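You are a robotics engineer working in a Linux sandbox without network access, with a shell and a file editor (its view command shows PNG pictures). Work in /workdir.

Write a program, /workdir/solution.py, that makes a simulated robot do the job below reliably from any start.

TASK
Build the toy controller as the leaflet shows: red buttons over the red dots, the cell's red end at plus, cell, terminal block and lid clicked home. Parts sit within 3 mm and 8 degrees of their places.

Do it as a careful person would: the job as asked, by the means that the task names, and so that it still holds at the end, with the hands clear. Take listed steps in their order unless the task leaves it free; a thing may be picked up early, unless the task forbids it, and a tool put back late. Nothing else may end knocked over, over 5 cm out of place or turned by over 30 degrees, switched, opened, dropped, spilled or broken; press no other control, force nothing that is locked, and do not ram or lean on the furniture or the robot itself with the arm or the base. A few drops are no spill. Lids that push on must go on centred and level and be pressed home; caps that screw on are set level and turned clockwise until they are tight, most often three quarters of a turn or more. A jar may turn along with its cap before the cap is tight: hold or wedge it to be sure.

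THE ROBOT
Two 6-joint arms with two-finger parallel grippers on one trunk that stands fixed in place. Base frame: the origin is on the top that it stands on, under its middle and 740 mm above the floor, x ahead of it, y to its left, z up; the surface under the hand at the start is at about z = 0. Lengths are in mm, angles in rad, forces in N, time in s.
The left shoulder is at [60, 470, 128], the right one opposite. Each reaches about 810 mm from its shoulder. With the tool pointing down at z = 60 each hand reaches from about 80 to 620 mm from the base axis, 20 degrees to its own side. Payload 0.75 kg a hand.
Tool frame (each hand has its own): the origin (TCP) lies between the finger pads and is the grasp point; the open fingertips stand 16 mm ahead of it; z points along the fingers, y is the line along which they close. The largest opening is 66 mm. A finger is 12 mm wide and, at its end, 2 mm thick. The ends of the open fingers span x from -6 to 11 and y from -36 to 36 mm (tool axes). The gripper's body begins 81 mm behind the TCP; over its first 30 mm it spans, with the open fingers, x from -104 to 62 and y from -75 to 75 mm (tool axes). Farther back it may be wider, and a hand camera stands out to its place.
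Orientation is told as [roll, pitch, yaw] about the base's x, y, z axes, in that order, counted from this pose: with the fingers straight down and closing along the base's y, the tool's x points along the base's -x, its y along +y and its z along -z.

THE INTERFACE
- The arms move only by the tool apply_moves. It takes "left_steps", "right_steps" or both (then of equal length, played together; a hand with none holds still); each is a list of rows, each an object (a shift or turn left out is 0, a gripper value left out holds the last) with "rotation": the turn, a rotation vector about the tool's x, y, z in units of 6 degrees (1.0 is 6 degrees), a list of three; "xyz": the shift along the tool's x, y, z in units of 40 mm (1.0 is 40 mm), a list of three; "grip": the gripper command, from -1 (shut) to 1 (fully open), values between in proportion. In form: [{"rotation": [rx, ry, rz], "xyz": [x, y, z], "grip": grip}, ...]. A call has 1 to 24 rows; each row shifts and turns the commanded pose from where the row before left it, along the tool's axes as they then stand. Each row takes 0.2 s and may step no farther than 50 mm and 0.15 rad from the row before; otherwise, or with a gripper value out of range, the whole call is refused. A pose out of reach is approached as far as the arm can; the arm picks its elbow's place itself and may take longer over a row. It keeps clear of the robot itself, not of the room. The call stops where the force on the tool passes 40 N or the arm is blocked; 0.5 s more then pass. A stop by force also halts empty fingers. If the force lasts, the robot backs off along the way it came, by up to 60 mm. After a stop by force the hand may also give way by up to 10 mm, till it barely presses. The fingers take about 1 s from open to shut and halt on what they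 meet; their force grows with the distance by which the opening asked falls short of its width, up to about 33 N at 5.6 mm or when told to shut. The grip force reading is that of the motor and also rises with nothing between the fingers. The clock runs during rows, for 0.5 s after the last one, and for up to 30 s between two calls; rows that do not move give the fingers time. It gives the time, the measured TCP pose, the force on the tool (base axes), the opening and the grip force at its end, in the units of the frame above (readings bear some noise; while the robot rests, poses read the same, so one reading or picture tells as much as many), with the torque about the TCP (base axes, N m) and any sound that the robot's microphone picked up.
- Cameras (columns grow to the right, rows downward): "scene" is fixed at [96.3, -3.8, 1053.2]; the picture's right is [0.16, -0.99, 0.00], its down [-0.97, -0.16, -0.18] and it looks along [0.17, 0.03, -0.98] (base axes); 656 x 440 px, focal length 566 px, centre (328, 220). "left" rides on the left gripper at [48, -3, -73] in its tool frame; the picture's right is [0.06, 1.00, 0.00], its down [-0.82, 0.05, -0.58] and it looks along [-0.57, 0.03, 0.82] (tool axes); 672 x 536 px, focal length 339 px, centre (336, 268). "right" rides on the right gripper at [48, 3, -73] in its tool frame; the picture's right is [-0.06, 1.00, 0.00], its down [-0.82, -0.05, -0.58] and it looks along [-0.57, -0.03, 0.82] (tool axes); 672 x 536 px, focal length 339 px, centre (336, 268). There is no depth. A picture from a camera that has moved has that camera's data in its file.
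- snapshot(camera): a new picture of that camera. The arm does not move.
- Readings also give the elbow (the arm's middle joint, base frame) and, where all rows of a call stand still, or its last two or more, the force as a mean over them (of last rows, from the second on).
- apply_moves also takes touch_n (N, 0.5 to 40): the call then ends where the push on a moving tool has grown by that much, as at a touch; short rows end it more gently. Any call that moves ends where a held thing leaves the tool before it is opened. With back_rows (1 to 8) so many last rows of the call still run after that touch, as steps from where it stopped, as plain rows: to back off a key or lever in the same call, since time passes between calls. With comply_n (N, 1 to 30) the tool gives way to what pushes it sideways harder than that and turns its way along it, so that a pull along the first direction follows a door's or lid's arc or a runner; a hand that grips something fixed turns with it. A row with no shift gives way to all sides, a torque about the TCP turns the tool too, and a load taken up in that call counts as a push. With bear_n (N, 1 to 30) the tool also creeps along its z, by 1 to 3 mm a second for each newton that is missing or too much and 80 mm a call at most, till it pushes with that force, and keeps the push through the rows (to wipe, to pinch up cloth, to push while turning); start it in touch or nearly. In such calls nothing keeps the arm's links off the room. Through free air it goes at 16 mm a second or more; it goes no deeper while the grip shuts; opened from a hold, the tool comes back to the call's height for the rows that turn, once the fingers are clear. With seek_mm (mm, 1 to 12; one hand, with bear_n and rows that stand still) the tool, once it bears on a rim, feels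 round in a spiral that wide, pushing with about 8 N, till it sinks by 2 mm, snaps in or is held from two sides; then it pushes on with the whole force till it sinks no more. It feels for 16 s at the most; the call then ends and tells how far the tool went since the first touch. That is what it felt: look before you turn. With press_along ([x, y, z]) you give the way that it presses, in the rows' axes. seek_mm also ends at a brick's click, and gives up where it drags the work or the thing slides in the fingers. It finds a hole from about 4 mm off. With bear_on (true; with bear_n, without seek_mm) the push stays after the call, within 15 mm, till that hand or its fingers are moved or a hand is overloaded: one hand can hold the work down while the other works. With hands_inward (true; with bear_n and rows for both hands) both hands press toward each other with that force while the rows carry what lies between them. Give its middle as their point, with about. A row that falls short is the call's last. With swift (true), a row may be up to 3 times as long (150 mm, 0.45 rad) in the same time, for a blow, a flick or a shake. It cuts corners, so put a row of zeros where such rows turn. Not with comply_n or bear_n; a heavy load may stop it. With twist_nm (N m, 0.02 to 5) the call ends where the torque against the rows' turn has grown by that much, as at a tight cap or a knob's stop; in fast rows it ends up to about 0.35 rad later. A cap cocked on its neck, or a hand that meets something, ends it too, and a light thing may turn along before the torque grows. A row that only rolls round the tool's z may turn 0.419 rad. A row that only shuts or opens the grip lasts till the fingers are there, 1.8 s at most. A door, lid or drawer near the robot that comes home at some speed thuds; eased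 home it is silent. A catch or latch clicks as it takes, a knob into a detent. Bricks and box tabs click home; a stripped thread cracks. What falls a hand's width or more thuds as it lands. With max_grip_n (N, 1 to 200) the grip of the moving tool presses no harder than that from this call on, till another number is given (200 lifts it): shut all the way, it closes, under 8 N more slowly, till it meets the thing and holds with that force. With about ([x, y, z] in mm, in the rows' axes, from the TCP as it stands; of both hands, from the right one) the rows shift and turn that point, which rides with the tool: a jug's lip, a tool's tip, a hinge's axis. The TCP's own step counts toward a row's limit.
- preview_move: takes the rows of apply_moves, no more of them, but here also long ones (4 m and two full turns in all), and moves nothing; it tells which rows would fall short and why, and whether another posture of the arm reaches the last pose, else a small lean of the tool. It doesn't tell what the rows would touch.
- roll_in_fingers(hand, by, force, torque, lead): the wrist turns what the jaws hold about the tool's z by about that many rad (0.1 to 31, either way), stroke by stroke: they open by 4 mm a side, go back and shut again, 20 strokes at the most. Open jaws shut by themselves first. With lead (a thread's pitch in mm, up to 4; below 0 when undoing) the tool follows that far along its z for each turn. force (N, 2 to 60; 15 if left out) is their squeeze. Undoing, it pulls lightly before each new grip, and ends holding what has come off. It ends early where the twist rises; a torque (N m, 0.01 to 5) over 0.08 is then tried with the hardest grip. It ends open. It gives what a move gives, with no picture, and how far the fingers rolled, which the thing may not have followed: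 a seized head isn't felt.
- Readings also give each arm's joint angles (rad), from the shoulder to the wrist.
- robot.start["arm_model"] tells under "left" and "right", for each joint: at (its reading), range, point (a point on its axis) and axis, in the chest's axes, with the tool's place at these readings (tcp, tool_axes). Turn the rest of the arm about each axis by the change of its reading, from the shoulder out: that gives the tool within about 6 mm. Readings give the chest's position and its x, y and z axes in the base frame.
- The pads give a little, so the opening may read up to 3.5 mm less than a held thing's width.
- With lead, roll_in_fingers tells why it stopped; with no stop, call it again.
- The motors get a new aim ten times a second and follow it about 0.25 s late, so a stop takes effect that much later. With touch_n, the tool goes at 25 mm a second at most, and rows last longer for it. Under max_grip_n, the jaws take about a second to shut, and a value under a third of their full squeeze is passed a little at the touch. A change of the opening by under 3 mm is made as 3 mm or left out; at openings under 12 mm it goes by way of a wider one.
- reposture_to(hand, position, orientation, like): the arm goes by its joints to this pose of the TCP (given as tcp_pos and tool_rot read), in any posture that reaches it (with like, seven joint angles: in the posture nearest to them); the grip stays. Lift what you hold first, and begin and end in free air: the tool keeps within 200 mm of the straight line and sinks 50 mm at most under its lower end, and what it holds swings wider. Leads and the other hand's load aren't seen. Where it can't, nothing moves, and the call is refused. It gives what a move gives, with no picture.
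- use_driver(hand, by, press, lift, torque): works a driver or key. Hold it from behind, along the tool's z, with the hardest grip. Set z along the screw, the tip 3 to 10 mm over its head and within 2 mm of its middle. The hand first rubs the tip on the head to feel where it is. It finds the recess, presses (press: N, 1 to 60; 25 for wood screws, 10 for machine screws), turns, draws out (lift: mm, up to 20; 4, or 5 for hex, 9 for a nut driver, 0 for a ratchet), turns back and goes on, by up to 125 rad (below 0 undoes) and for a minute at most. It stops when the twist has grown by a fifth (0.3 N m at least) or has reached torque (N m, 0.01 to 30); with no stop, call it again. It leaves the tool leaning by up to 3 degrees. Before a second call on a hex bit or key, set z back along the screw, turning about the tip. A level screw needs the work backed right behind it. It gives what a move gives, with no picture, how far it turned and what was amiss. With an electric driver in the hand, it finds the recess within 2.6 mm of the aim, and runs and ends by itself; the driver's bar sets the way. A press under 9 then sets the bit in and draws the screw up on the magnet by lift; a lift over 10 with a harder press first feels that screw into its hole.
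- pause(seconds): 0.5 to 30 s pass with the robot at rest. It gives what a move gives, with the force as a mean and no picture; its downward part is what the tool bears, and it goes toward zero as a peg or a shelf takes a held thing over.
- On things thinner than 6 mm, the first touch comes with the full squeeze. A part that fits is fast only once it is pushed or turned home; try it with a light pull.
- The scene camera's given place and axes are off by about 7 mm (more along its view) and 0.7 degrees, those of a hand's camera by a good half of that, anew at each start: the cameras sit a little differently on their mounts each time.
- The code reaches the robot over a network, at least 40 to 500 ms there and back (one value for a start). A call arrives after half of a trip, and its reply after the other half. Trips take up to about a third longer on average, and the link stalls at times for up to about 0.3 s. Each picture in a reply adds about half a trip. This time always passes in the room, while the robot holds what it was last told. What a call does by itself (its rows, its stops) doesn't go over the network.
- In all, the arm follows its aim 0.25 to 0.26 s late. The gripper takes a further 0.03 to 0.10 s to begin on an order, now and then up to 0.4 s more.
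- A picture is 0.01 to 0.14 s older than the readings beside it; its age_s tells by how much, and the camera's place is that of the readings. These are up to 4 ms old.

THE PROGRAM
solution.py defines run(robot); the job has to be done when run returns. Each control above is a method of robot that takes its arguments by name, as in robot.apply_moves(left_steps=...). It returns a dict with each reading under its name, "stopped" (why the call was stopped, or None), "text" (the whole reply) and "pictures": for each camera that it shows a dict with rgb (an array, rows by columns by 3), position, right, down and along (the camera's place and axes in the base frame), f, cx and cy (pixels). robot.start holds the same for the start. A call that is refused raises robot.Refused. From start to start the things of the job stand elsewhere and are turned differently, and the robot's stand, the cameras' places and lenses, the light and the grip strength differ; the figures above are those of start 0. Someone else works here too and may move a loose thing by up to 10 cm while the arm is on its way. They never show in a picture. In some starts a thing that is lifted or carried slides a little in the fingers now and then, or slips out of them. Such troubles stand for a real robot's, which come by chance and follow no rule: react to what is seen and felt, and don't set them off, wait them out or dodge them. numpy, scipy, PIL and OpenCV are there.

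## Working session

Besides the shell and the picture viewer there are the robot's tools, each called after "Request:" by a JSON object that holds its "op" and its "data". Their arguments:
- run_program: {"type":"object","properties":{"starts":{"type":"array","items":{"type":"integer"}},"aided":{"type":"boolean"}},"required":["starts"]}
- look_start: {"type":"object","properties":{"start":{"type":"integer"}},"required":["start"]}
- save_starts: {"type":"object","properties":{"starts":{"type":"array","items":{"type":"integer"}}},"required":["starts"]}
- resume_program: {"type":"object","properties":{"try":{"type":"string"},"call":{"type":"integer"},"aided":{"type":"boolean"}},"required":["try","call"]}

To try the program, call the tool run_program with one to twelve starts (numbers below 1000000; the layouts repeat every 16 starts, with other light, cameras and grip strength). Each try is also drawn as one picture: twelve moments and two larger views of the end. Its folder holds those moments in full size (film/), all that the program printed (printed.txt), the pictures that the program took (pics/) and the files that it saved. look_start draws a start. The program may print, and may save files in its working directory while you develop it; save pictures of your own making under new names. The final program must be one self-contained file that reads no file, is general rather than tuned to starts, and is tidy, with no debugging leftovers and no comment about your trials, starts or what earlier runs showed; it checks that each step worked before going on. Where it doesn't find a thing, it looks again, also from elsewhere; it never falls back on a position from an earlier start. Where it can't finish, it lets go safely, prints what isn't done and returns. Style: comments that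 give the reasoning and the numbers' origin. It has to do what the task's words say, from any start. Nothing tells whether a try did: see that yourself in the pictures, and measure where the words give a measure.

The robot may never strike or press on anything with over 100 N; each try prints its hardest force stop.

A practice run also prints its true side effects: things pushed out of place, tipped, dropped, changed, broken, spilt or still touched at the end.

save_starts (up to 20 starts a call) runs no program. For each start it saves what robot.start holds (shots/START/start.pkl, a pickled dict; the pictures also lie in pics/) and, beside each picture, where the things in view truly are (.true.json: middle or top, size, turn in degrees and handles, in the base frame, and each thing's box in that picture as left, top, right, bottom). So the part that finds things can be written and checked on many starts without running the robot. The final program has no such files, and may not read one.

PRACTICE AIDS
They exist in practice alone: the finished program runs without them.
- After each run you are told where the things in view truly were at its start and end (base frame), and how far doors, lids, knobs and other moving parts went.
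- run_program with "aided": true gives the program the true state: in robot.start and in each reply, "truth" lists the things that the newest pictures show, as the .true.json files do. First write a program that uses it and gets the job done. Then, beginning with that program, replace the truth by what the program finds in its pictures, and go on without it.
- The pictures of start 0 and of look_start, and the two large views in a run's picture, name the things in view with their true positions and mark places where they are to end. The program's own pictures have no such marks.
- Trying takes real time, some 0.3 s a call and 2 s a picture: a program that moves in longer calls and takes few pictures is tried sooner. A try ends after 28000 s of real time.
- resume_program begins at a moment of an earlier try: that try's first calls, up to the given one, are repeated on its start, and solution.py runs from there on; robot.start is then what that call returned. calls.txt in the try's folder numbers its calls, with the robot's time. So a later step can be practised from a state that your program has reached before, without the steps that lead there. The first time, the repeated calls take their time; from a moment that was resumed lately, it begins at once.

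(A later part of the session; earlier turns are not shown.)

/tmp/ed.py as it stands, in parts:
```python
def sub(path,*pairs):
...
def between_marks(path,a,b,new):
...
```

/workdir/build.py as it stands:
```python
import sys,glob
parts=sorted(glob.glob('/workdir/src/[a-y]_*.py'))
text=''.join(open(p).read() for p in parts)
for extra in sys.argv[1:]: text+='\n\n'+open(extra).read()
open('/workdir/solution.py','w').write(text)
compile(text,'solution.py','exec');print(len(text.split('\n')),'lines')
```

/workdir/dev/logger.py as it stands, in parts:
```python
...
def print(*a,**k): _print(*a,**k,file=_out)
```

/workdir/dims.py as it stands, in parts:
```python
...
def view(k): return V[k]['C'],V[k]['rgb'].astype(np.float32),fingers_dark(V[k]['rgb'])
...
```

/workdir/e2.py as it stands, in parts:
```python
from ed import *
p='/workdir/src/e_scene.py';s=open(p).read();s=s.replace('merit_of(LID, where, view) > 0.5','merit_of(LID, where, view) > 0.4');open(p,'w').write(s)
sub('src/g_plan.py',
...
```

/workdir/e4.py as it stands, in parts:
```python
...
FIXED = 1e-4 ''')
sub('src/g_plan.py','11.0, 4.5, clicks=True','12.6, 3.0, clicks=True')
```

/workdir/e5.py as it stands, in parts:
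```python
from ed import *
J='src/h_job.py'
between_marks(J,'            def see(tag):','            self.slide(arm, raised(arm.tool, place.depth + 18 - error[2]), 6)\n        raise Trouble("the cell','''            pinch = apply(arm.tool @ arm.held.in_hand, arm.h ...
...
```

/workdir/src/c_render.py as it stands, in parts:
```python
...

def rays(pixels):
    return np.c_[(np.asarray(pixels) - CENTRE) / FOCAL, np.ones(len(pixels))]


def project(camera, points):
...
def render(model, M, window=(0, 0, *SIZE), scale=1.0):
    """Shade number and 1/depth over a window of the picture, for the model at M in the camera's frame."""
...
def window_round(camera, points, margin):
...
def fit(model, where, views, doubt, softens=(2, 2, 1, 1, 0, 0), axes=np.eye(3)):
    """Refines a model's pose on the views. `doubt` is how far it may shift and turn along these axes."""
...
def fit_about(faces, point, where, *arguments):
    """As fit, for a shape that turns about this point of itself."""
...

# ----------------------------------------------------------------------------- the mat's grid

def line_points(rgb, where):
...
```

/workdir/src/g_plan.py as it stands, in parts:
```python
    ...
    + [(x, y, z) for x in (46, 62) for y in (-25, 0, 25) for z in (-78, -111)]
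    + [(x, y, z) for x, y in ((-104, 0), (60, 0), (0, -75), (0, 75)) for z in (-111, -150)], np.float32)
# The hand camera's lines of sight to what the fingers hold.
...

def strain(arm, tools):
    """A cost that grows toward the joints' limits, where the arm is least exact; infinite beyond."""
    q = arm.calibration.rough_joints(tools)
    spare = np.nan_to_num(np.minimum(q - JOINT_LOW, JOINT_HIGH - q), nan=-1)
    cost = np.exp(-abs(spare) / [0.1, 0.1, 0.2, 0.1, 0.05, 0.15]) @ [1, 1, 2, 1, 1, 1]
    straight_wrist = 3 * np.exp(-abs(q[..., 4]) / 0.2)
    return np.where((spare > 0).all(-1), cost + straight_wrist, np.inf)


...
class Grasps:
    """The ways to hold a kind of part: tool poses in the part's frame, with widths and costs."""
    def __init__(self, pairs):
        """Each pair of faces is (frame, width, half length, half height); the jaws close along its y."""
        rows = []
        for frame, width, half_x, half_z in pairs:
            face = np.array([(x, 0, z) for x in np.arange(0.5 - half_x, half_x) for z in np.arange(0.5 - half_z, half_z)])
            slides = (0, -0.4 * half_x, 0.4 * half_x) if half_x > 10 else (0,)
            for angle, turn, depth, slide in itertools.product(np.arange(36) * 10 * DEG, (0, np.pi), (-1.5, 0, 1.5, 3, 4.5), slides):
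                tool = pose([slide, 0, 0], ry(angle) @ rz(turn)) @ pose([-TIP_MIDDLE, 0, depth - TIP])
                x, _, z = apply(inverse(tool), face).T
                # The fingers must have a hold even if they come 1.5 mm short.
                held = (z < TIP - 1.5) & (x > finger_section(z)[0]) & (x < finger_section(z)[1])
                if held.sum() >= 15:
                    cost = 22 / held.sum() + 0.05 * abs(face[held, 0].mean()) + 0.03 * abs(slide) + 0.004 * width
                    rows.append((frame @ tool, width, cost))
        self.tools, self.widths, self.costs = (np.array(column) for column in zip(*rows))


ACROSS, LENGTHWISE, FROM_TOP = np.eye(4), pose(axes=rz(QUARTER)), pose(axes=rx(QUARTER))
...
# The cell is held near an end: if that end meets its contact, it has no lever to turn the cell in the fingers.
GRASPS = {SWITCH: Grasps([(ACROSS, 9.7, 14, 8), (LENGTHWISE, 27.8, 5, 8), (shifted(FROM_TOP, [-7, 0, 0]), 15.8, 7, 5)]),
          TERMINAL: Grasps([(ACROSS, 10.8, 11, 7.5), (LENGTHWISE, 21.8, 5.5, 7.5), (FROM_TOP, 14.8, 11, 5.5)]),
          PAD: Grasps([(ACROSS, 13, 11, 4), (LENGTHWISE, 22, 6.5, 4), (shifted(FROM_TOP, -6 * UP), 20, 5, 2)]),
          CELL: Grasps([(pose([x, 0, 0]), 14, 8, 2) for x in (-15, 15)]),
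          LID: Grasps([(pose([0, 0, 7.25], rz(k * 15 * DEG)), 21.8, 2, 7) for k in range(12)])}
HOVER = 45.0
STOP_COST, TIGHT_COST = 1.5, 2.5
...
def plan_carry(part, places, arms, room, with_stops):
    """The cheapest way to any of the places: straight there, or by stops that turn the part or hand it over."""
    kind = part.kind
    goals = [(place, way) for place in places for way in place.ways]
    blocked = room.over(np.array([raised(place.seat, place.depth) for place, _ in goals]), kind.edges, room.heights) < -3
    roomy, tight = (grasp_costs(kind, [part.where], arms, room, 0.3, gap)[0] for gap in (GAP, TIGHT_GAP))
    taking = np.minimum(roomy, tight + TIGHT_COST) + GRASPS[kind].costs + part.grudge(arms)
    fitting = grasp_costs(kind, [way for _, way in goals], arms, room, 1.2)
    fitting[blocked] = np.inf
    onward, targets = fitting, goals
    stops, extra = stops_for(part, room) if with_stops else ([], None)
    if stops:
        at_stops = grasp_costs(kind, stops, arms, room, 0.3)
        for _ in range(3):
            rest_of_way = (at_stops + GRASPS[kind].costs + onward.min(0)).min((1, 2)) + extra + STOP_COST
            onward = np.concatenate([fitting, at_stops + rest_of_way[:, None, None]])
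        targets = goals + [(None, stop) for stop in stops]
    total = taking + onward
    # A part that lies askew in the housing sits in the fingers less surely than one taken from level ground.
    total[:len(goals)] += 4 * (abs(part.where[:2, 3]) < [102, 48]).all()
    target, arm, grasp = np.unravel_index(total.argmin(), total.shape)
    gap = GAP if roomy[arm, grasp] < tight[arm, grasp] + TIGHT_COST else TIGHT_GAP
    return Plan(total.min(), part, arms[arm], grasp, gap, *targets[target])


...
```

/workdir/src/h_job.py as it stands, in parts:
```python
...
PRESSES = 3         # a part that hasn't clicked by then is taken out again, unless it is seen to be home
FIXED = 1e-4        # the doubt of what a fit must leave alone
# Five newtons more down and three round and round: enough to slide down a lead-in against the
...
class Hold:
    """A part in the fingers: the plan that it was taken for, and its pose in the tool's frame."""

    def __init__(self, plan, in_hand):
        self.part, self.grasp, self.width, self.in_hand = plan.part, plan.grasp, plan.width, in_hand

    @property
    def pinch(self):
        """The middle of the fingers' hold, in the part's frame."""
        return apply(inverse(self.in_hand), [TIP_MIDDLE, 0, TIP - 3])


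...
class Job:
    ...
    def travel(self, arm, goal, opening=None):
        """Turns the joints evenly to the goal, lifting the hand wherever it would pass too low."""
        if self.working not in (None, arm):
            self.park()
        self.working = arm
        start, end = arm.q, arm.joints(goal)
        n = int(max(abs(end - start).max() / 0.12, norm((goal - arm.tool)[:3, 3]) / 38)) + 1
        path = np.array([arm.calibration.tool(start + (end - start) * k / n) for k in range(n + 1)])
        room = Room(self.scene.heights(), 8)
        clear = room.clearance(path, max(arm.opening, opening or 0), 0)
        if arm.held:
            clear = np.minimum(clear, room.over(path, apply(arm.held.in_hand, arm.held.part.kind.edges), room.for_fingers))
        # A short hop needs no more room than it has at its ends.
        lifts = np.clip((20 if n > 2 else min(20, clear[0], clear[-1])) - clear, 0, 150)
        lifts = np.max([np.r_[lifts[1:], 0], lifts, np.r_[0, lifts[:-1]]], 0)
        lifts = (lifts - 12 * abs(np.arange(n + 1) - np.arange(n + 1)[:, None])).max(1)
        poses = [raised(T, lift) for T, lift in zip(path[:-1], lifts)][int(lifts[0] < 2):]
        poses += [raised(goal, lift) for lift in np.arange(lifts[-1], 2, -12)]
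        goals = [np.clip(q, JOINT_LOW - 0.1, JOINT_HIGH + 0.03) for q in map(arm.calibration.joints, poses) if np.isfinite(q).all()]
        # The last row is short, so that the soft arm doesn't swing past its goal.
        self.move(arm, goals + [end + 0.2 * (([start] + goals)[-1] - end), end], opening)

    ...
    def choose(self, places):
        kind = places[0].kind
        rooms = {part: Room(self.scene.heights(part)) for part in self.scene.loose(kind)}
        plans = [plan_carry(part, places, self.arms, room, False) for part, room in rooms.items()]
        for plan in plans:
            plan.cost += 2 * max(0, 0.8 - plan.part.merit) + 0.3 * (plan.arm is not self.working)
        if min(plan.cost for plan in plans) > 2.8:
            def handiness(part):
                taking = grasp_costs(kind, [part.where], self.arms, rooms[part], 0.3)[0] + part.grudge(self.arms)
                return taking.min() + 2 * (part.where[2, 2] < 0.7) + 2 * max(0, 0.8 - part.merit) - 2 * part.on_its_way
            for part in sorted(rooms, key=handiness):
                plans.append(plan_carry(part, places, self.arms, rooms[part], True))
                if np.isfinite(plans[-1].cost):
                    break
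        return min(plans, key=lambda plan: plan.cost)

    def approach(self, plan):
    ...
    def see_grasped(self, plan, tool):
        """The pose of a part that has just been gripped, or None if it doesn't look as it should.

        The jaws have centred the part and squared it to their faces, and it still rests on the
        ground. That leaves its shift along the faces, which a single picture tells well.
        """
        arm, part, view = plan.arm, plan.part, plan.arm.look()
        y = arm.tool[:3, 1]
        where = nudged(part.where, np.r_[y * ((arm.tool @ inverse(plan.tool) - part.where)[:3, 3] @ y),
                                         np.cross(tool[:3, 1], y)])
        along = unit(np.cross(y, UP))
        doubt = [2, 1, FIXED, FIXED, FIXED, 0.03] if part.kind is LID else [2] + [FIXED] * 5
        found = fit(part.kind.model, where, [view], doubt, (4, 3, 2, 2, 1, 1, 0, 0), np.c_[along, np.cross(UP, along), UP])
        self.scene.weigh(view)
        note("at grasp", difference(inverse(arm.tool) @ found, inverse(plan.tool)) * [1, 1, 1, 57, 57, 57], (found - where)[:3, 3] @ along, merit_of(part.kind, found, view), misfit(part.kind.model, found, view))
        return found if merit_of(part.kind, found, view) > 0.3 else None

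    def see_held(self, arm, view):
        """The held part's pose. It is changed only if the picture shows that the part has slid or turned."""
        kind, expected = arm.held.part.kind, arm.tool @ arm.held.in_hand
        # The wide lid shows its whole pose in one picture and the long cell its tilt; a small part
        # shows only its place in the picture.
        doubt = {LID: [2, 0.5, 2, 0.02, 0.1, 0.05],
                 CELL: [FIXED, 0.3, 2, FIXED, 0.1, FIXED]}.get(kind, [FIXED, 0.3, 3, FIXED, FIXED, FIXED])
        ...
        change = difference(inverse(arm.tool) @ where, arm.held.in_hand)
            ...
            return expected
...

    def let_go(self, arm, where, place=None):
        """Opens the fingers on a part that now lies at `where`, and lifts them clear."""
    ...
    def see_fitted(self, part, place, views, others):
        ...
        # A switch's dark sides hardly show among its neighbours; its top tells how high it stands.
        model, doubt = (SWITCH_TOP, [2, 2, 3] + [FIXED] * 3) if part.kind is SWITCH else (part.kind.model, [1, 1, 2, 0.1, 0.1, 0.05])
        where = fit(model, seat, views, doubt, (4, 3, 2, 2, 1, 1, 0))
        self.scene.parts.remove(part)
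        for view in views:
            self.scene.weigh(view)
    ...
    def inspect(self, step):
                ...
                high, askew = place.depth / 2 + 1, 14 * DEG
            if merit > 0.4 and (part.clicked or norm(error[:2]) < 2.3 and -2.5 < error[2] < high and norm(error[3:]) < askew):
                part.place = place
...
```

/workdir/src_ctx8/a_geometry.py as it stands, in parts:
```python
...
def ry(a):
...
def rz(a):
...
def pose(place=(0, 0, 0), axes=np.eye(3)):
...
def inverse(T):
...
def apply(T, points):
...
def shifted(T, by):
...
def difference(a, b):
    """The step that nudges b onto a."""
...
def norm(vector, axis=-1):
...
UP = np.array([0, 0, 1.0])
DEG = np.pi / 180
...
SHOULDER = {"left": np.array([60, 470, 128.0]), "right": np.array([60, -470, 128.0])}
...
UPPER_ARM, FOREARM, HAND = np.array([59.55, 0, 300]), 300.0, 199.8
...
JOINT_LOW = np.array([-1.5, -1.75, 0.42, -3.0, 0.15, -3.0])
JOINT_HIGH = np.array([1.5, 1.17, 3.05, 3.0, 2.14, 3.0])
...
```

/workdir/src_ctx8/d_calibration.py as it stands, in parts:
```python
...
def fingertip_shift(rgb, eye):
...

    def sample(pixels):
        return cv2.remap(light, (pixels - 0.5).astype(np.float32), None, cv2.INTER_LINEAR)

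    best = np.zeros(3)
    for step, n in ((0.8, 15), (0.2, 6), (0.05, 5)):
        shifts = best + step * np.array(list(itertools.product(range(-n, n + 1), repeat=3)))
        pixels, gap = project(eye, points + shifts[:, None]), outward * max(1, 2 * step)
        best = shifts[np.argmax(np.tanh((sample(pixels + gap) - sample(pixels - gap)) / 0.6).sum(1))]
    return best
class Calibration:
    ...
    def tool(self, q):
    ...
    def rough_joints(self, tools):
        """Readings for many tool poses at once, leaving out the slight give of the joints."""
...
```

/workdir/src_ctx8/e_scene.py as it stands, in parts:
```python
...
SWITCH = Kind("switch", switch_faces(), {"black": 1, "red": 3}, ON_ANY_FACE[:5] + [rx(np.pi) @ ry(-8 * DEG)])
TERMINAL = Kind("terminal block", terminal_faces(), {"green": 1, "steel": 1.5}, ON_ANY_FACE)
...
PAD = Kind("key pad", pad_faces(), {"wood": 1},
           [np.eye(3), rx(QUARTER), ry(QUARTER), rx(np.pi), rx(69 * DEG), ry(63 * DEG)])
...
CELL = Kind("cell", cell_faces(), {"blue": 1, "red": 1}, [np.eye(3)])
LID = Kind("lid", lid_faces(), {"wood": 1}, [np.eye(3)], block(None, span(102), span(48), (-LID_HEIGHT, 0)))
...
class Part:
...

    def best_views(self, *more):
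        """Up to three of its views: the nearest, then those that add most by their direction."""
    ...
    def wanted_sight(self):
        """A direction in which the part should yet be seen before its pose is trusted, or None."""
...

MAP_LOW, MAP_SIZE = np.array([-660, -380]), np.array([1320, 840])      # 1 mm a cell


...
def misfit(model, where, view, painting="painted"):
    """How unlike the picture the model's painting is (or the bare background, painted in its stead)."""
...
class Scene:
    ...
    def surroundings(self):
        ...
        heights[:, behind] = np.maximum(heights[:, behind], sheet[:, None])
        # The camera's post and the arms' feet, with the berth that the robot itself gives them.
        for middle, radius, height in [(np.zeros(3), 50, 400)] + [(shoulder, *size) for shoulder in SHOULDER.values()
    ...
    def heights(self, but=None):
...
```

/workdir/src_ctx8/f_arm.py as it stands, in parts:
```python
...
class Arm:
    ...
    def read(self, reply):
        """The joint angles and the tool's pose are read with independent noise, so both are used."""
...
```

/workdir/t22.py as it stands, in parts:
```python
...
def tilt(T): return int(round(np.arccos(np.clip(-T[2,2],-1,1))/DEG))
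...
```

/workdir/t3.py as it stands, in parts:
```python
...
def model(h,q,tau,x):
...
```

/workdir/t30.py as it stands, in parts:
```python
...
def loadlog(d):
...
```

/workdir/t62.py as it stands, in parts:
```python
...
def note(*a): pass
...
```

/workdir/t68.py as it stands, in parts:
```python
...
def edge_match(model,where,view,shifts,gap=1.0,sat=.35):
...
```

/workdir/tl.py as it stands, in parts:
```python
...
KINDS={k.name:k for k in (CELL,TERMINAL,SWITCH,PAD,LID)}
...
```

```bash
cd /workdir && cp -r src src_ctx9 && cat > e1.py <<'E'
exec(open('ed.py').read())
sub('src/c_render.py','''def rays(pixels):''','''def sample(image, pixels):
    return cv2.remap(image, (pixels - 0.5).astype(np.float32), None, cv2.INTER_LINEAR)


def rays(pixels):''',
'''# ----------------------------------------------------------------------------- the mat's grid
''','''def edge_match(model, where, view, shifts):
    """How sharply the picture changes across the model's edges (0 to 1), for each of these shifts of it."""
    window = window_round(view.camera, apply(where, model.points), 4)
    shades, nearness = render(model, inverse(view.camera) @ where, window, 2)
    light, steps = np.log(view.rgb + 8), []
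    for across in np.eye(2, dtype=int):
        next_shades, next_nearness = (np.roll(image, -across[::-1], (0, 1)) for image in (shades, nearness))
        v, u = np.nonzero(shades != next_shades)
        ray = rays((np.c_[u, v] + 0.5 + across / 2) / 2 + window[:2])
        points = apply(view.camera, ray / np.maximum(nearness, next_nearness)[v, u, None])
        pixels = project(view.camera, points + shifts[:, None])
        steps.append(norm(sample(light, pixels + across) - sample(light, pixels - across)))
    return np.tanh(np.hstack(steps) / 0.35).mean(1)


# ----------------------------------------------------------------------------- the mat's grid
''')
sub('src/d_calibration.py','''
    def sample(pixels):
        return cv2.remap(light, (pixels - 0.5).astype(np.float32), None, cv2.INTER_LINEAR)

''','','''np.tanh((sample(pixels + gap) - sample(pixels - gap)) / 0.6)''','''np.tanh((sample(light, pixels + gap) - sample(light, pixels - gap)) / 0.6)''')
sub('src/e_scene.py','''        # The camera's post and''','''        heights[:, 0] = heights[-20:] = 600       # the room's walls
        # The camera's post and''',
'''MAP_LOW, MAP_SIZE = np.array([-660, -380]), np.array([1320, 840])      # 1 mm a cell
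''','''# The table stands in a corner: the walls are 680 mm or more to the left of the housing, and 450 behind it.
SIDE_WALL = 680
MAP_LOW, MAP_SIZE = np.array([-660, -380]), np.array([1320, 840])      # 1 mm a cell
''',
'''    def best_views(self, *more):''','''    @property
    def on_the_work(self):
        return (abs(self.where[:2, 3]) < [102, 48]).all()

    def best_views(self, *more):''')
sub('src/g_plan.py','''for z in (-111, -150)]''','''for z in (-111, -150, -220)]''',
'''def strain(arm, tools):
    """A cost that grows toward the joints' limits, where the arm is least exact; infinite beyond."""
    q = arm.calibration.rough_joints(tools)
    spare = np.nan_to_num(np.minimum(q - JOINT_LOW, JOINT_HIGH - q), nan=-1)
''','''def spare_lean(arm, q):
    """How much farther the upper arm may lean back (rad) before its top is within 70 mm of the side wall."""
    to_wall = SIDE_WALL - 70 - abs(apply(arm.calibration.base, SHOULDER[arm.side])[0])
    return q[..., 1] + np.arcsin(np.clip(to_wall / (UPPER_ARM[2] * abs(np.sin(q[..., 0])) + 1), 0, 0.9))


def strain(arm, tools):
    """A cost that grows toward the joints' limits, where the arm is least exact; infinite beyond."""
    q = arm.calibration.rough_joints(tools)
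    spare = np.minimum(q - JOINT_LOW, JOINT_HIGH - q)
    spare[..., 1] = np.minimum(spare[..., 1], spare_lean(arm, q))
    spare = np.nan_to_num(spare, nan=-1)
''',
'''        """Each pair of faces is (frame, width, half length, half height); the jaws close along its y."""
        rows = []
        for frame, width, half_x, half_z in pairs:
''','''        """Each pair of faces is (frame, width, half length, half height, widest angle to its z); the jaws close along y."""
        rows = []
        for frame, width, half_x, half_z, widest in pairs:
            angles = np.arange(-widest, min(widest + 1, 180), 10) * DEG
''','''itertools.product(np.arange(36) * 10 * DEG, (0, np.pi)''','''itertools.product(angles, (0, np.pi)''',
'''GRASPS = {SWITCH: Grasps([(ACROSS, 9.7, 14, 8), (LENGTHWISE, 27.8, 5, 8), (shifted(FROM_TOP, [-7, 0, 0]), 15.8, 7, 5)]),
          TERMINAL: Grasps([(ACROSS, 10.8, 11, 7.5), (LENGTHWISE, 21.8, 5.5, 7.5), (FROM_TOP, 14.8, 11, 5.5)]),
          PAD: Grasps([(ACROSS, 13, 11, 4), (LENGTHWISE, 22, 6.5, 4), (shifted(FROM_TOP, -6 * UP), 20, 5, 2)]),
          CELL: Grasps([(pose([x, 0, 0]), 14, 8, 2) for x in (-15, 15)]),
          LID: Grasps([(pose([0, 0, 7.25], rz(k * 15 * DEG)), 21.8, 2, 7) for k in range(12)])}
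''','''# A pad's stem can be reached only from its end.
GRASPS = {SWITCH: Grasps([(ACROSS, 9.7, 14, 8, 180), (LENGTHWISE, 27.8, 5, 8, 180),
                          (shifted(FROM_TOP, [-7, 0, 0]), 15.8, 7, 5, 180)]),
          TERMINAL: Grasps([(ACROSS, 10.8, 11, 7.5, 180), (LENGTHWISE, 21.8, 5.5, 7.5, 180),
                            (FROM_TOP, 14.8, 11, 5.5, 180)]),
          PAD: Grasps([(ACROSS, 13, 11, 4, 180), (LENGTHWISE, 22, 6.5, 4, 180),
                       (shifted(FROM_TOP, -6 * UP), 20, 5, 2, 180), (shifted(LENGTHWISE, -11 * UP), 10, 2, 5, 20)]),
          CELL: Grasps([(pose([x, 0, 0]), 14, 8, 2, 180) for x in (-15, 15)]),
          LID: Grasps([(pose([0, 0, 7.25], rz(k * 15 * DEG)), 21.8, 2, 7, 180) for k in range(12)])}
''',
'''4 * (abs(part.where[:2, 3]) < [102, 48]).all()''','''4 * part.on_the_work''')
sub('src/h_job.py','''        goals = [np.clip(q, JOINT_LOW - 0.1, JOINT_HIGH + 0.03) for q in map(arm.calibration.joints, poses) if np.isfinite(q).all()]
''','''        goals = [q + min(0, spare_lean(arm, q)) * np.array([0, -1, 1, 0, 0, 0])
                 for q in map(arm.calibration.joints, poses) if np.isfinite(q).all()]
        goals = [np.clip(q, JOINT_LOW - 0.1, JOINT_HIGH + 0.03) for q in goals]
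''',
'''        plans = [plan_carry(part, places, self.arms, room, False) for part, room in rooms.items()]
''','''        for part, room in rooms.items():
            if part.on_the_work:        # it has fallen there or sits askew, and is cleared before it is hemmed in
                plan = plan_carry(part, places, self.arms, room, True)
                if np.isfinite(plan.cost) or part.wanted_sight() is not None:
                    return plan
        plans = [plan_carry(part, places, self.arms, room, False) for part, room in rooms.items()]
''',
'''        return min(plans, key=lambda plan: plan.cost)
''','''        return min(plans, key=lambda plan: (plan.cost, plan.part.inspections))
''',
'''        doubt = [2, 1, FIXED, FIXED, FIXED, 0.03] if part.kind is LID else [2] + [FIXED] * 5
        found = fit(part.kind.model, where, [view], doubt, (4, 3, 2, 2, 1, 1, 0, 0), np.c_[along, np.cross(UP, along), UP])
''','''        # A small part is fitted sharply from the start: blurred, it runs together with its shadow.
        doubt, softens = [1] + [FIXED] * 5, (1, 1, 0, 0, 0)
        if part.kind is LID:
            doubt, softens = [2, 1, FIXED, FIXED, FIXED, 0.03], (4, 3, 2, 2, 1, 1, 0, 0)
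        found = fit(part.kind.model, where, [view], doubt, softens, np.c_[along, np.cross(UP, along), UP])
''',
'''(part.kind.model, [1, 1, 2, 0.1, 0.1, 0.05])
''','''(part.kind.model, [1, 1, 2, 0.1, 0.1, 0.05])
        if part.kind is PAD:        # its small cap shows a lean poorly, and its collar allows little
            doubt = [1, 1, 2, 0.02, 0.02, 0.05]
''','norm(error[:2]) < 2.3','norm(error[:2]) < 2.8',
'''FIXED = 1e-4 ''','''# Slides of a held part between the fingers, in the tool's axes: across the camera's line of sight, and along it.
SLIDES = np.array(list(itertools.product(np.arange(-16, 17) / 4, [0], np.arange(-12, 13) / 2))) @ ry(-26.6 * DEG).T
FIXED = 1e-4 ''')
between_marks('src/h_job.py','''        # The wide lid shows its whole pose''','''    def let_go(''','''        if kind in (LID, CELL):
            # The wide lid shows its whole pose in one picture, and the long cell its tilt.
            doubt = [2, 0.5, 2, 0.02, 0.1, 0.05] if kind is LID else [FIXED, 0.3, 2, FIXED, 0.1, FIXED]
            where = fit_about(kind.model.faces, arm.held.pinch, expected, [view], doubt, (4, 3, 2, 2, 1, 1, 1, 0, 0),
                              arm.tool[:3, :3])
            change = difference(inverse(arm.tool) @ where, arm.held.in_hand)
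            gain = misfit(kind.model, expected, view) - misfit(kind.model, where, view)
            # A cell that hangs free can only slide out of the fingers, not up into them.
            plain = kind is LID or gain > 0.06 and (change[2] > 1.2 or norm(change[3:]) > 3 * DEG)
        else:
            shifts = SLIDES @ arm.tool[:3, :3].T
            match = edge_match(kind.model, expected, view, shifts)
            best = np.argmax(match - 0.002 * norm(shifts) ** 2)
            gain = match[best] - match[norm(shifts) < 0.8].max()
            where, plain = shifted(expected, shifts[best]), gain > 0.04      # a smaller gain may come from shadows
        note("held", difference(inverse(arm.tool) @ where, arm.held.in_hand) * [1, 1, 1, 57, 57, 57], gain, plain)
        if plain:
            arm.held.in_hand = inverse(arm.tool) @ where
        return arm.tool @ arm.held.in_hand

''')
E
python3 e1.py; export OMP_NUM_THREADS=1 OPENBLAS_NUM_THREADS=1; ls v/scene*.pkl; (python3 t22.py 4 6 11 0 1 3 > /tmp/a.txt 2>&1 &) ; python3 t22.py 7 8 9 10 12 13 14 15; sleep 5; cat /tmp/a.txt
```

```text
v/scene0.pkl
v/scene1.pkl
v/scene10.pkl
v/scene11.pkl
v/scene12.pkl
v/scene13.pkl
v/scene14.pkl
v/scene15.pkl
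v/scene3.pkl
v/scene4.pkl
v/scene6.pkl
v/scene7.pkl
v/scene8.pkl
v/scene9.pkl
7 yh -32 c:L1/0=2.1 t~:L10/10=6.8 t~:L40/50w=4.4 t:L10/10=1.0 s:L0/0=0.7 s:L0/0=0.7 s:L0/0=0.7 s:L0/0=0.8 s:L10/10=1.3 s:L20/20=2.2 s:L21/20=2.9 s~:L10/10=3.0 s:R0/0=0.8 l:R10/10w=0.9 k:R1/0w=0.5 k:R0/0=0.6 k:R10/10=0.7 k:R9/10w=0.8 k:R0/0=0.4 k:R10/10=0.6 k~:R2/0=10.1 k~:R40/50w=7.7 k:R50/40w=3.1 k~:R0/0w=5.9 k:R50/40w=3.3 29s
8 yh -79 c:L3/0=3.2 t~:L40/50w=4.5 t:R0/0=0.9 s:L0/0=0.7 s:L0/0=0.8 s:L1/0=1.0 s:L10/10=1.1 s:R10/10=1.9 s:L20/20=2.1 s~:L10/10=3.0 s:R0/0=0.8 s~:L40/50w=5.3 s:R10/10=1.2 l:R0/0w=0.7 k:R1/0w=0.5 k:R1/0=0.5 k:R0/0=0.5 k:R0/0=0.5 k:R0/0w=0.4 k:R1/0w=0.4 k:R0/0=0.5 k:R0/0=0.5 15s
9 yh -32 c:L2/0=2.2 t~:L40/50w=4.4 t:L10/10=1.0 s:L1/0=0.7 s:L0/0=0.7 s:L1/0=0.7 s:L1/0=0.8 s:L10/10=1.4 s:L20/20=2.2 s:L21/20=2.9 s~:L10/10=3.1 s:R0/0=0.9 l:R10/10w=0.9 k:R0/0w=0.5 k:R0/0=0.6 k:R10/10=0.6 k:R9/10w=0.8 k:R1/0=0.4 k:R1/0=0.5 k:R0/0=0.5 k:R10/10w=0.7 13s
10 yh -87 c:L1/0=3.5 t~:L1/0=6.6 t~:L40/50w=4.4 t:R0/0=0.9 s:L0/0=0.8 s:L0/0=0.8 s:L0/0=1.0 s:R0/0=1.0 s:L20/20=2.2 s~:L10/10=3.0 s:R0/0=0.8 s~:L10/10w=3.2 s:R0/0=0.8 s~:L20/20w=3.2 s:R0/0=0.8 l:R1/0w=0.8 k:R0/0w=0.5 k:R0/0=0.5 k:R0/0=0.5 k:R1/0=0.5 k:R1/0=0.4 k:R1/0=0.5 k:R1/0w=0.5 k:R0/0w=0.6 22s
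12 yh -84 c:L2/0=3.1 t~:L0/0=6.6 t~:L40/50w=4.3 t:R0/0=1.0 s:L0/0=0.7 s:L0/0=0.8 s:L1/0=0.9 s:L10/10=1.2 s:L20/20=2.1 s~:L13/20=3.3 s:R0/0=0.8 s~:L10/10=3.0 s:R0/0=0.9 s~:L9/10w=3.1 s:R0/0=0.9 l:R0/0w=0.7 k:R1/0w=0.4 k:R2/0w=0.5 k:R2/0w=0.5 k:R1/0=0.6 k:R0/0=0.5 k:R0/0w=0.5 k:R40/20=1.2 k~:R0/0=10.1 k~:R40/50w=7.7 k:R50/40w=3.1 26s
13 yh -37 c:L1/0=2.2 t~:L50/40w=4.4 t:L10/10=1.0 s:L0/0=0.7 s:L0/0=0.7 s:L0/0=0.7 s:L1/0=0.8 s:L10/10=1.4 s:R10/10=2.1 s:L20/20=2.3 s~:L38/50=3.9 s:R0/0=1.0 l:R11/10w=0.8 k:R0/0w=0.5 k:R0/0=0.6 k:R10/10=0.6 k:R10/10w=0.8 k:R1/0=0.4 k:R0/0w=0.5 k:R0/0=0.9 k~:R0/0=10.3 k~:R40/50w=8.0 k:R50/40w=3.4 16s
14 yh -35 c:L1/0=2.4 t~:L0/0=6.6 t~:L40/50w=4.5 t:L10/10=1.0 s:L0/0=0.7 s:L0/0=0.7 s:L1/0=0.7 s:L0/0=0.8 s:L9/10=1.4 s:L8/20=2.2 s~:L30/30=7.3 s~:L40/50=3.9 s:R0/0=0.9 s~:L0/0w=8.4 s~:L40/50w=5.0 s:R0/0=0.9 l:R10/10w=0.9 k:R0/0w=0.5 k:R0/0=0.6 k:R10/10=0.7 k:R9/10w=0.8 k:R0/0=0.4 k:R0/0=0.7 k~:R40/50w=8.5 k:R50/40w=3.2 k~:R40/40!=12.8 k:R50/40w=3.4 28s
15 yh -35 c:L0/0=2.4 t~:L1/0=6.7 t~:L40/50w=4.5 t:L10/10=1.0 s:L1/0=0.7 s:L0/0=0.7 s:L0/0=0.8 s:L0/0=0.8 s:L10/10=1.5 s:L20/20=2.2 s~:L9/10w=3.1 s:R0/0=0.8 s~:R20/20w=3.1 s:R0/0=0.6 l:R11/10w=0.9 k:R0/0w=0.5 k:R0/0=0.6 k:R10/10=0.7 k:R10/10w=0.8 k:R0/0=0.4 k:R0/0=0.5 k:R0/0=0.6 k:R0/0=0.7 16s
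4 yh 14 c:L3/0=2.2 t~:L1/0=6.4 t~:L40/50w=4.2 t:L0/0=0.8 s:L0/0=0.7 s:L0/0=0.7 s:L1/0=0.7 s:L0/0=0.8 s:R0/0=0.7 s:L0/0=1.0 s:L1/0=1.3 s~:L0/0t=7.3 s~:L40/50w=4.8 s:L10/10=1.4 l:R21/20w=1.3 k:R10/10w=0.7 k:R10/10=0.9 k:R20/20=1.1 k:R21/20w=1.3 k:R0/0=0.4 k:R0/0=0.5 k:R0/0=0.8 k:R0/0=0.9 20s
6 yh 7 c:L0/0=2.1 t~:L40/50w=4.2 t:L0/0=0.8 s:L1/0=0.7 s:L1/0=0.7 s:L0/0=0.7 s:L1/0=0.7 s:L2/0=0.9 s:L10/10=1.5 s:L26/10=2.5 s~:L11/10w=3.2 s:R0/0=0.8 l:L10/10w=1.1 k:R9/10w=0.7 k:R10/10=0.8 k:R20/20=1.1 k:R19/20w=1.2 k:R10/10=0.6 k:R40/50w=4.9 k:R40/50w=4.4 k~:R20/20=6.9 k:R50/40w=3.3 21s
11 yh 16 c:L2/0=2.1 t~:L0/0=6.3 t~:L40/50w=4.1 t:L0/0=0.7 s:L0/0=0.6 s:L0/0=0.7 s:L0/0=0.7 s:L1/0=0.7 s:L0/0=0.8 s:L0/0=1.0 s:L10/10=1.5 s~:L11/10w=3.3 s:R0/0=0.9 l:L10/10w=0.9 k:R9/10w=0.7 k:R10/10=0.8 k:R20/20=1.0 k:R20/20w=1.2 k:R0/0=0.4 k:R0/0w=0.5 k:R0/0w=0.5 k~:R48/40w=10.1 k:R50/40w=3.5 19s
0 yh 22 c:L1/0=2.0 t~:L41/50w=4.5 t:L0/0=0.7 s:L1/0=0.7 s:L0/0=0.7 s:L1/0=0.7 s:L1/0=0.7 s:L1/0=0.9 s:L1/0=0.9 s:L1/0=1.3 s~:L40/50w=5.0 s:L10/10=1.2 l:L0/0w=0.8 k:R10/10w=0.7 k:R9/10=0.8 k:R20/20=1.0 k:R20/20w=1.2 k:R1/0=0.4 k:R1/0=0.5 k:R0/0w=0.5 k:R0/0w=0.6 13s
1 yh -88 c:L9/10=3.3 t~:L0/0w=7.7 t~:L40/50w=5.2 t:L10/10=1.7 s:L0/0=0.7 s:L0/0=0.8 s:L1/0=1.0 s:L10/10=1.1 s:R10/10=1.2 s:L20/20=2.2 s~:L30/30=3.9 s:R0/0=0.8 s~:L38/50=3.8 s:R0/0=0.9 l:R1/0w=0.8 k:R0/0=0.4 k:R0/0w=0.5 k:R1/0=0.5 k:R0/0=0.5 k:R0/0=0.5 k:R1/0=0.5 k:R1/0w=0.5 k:R0/0=0.7 19s
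3 yh -79 c:L2/0=3.1 t~:L51/40w=4.9 t:R10/10=1.2 s:L0/0=0.7 s:L1/0=0.8 s:L1/0=0.9 s:L10/10=1.2 s:R0/0=1.3 s:L20/20=2.2 s~:L20/20w=3.2 s:R0/0=0.8 s~:L10/10=3.5 s:R0/0=0.8 l:R0/0w=0.8 k:R0/0w=0.4 k:R0/0=0.5 k:R0/0w=0.5 k:R0/0=0.5 k:R0/0w=0.4 k:R0/0=0.4 k:R0/0=0.5 k:R0/0w=0.5 14s
```

```bash
cd /workdir && export OMP_NUM_THREADS=1 OPENBLAS_NUM_THREADS=1; python3 t60.py 021_start3 021_start11 021_start0 2>&1 | grep -i pad; cat > t72.py <<'E'
exec(open('tl.py').read())
def note(*a): print(*a)
L,V=loadlog('021_start0')
class A: pass
for n in (90,91,92):
    v=V[n]
    if not v.held: continue
    a=A();a.tool=v.tool;a.held=A();a.held.part=A();a.held.part.kind=KINDS[v.held[0]];a.held.in_hand=v.held[1]
    t=time.process_time();Job.see_held(None,a,v);print(time.process_time()-t)
E
python3 t72.py; python3 build.py dev/logger.py dev/run.py
```

```text
021_start3 left key pad 1 182 1.1 -0.1 0 m0.98 | 1.3 -0.1 1 m0.96 | 0.6 0.1 1 m0.96 | 1.1 0.4 3 m0.92
021_start3 right key pad 1 218 0.6 0.0 1 m0.98 | 0.8 -0.1 0 m0.96 | 0.4 0.2 2 m0.94 | 0.6 0.2 3 m0.95
021_start11 left key pad 1 165 1.0 -0.2 0 m0.97 | 1.1 -0.4 1 m0.97 | 3.7 -5.8 7 m0.18 | 0.7 0.0 1 m0.97
021_start11 left key pad 1 192 0.9 0.0 1 m0.96 | 0.8 -0.1 2 m0.96 | 0.9 0.2 1 m0.87 | 0.6 0.2 2 m0.96
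021_start0 left key pad 1 161 1.1 -0.3 0 m0.96 | 1.0 -0.4 1 m0.96 | 0.9 -0.2 2 m0.96 | 1.1 -0.1 1 m0.97
021_start0 right key pad 1 191 0.7 0.2 1 m0.98 | 0.4 -0.1 0 m0.97 | 0.4 0.1 2 m0.96 | 0.5 0.5 3 m0.95
held [-0.45  0.    3.13  0.   -0.   -0.  ] 0.17819273 True
0.17442900299999997
held [-0.67  0.    0.78 -0.    0.    0.  ] 0.0019466877 False
0.11747189600000008
2182 lines
```

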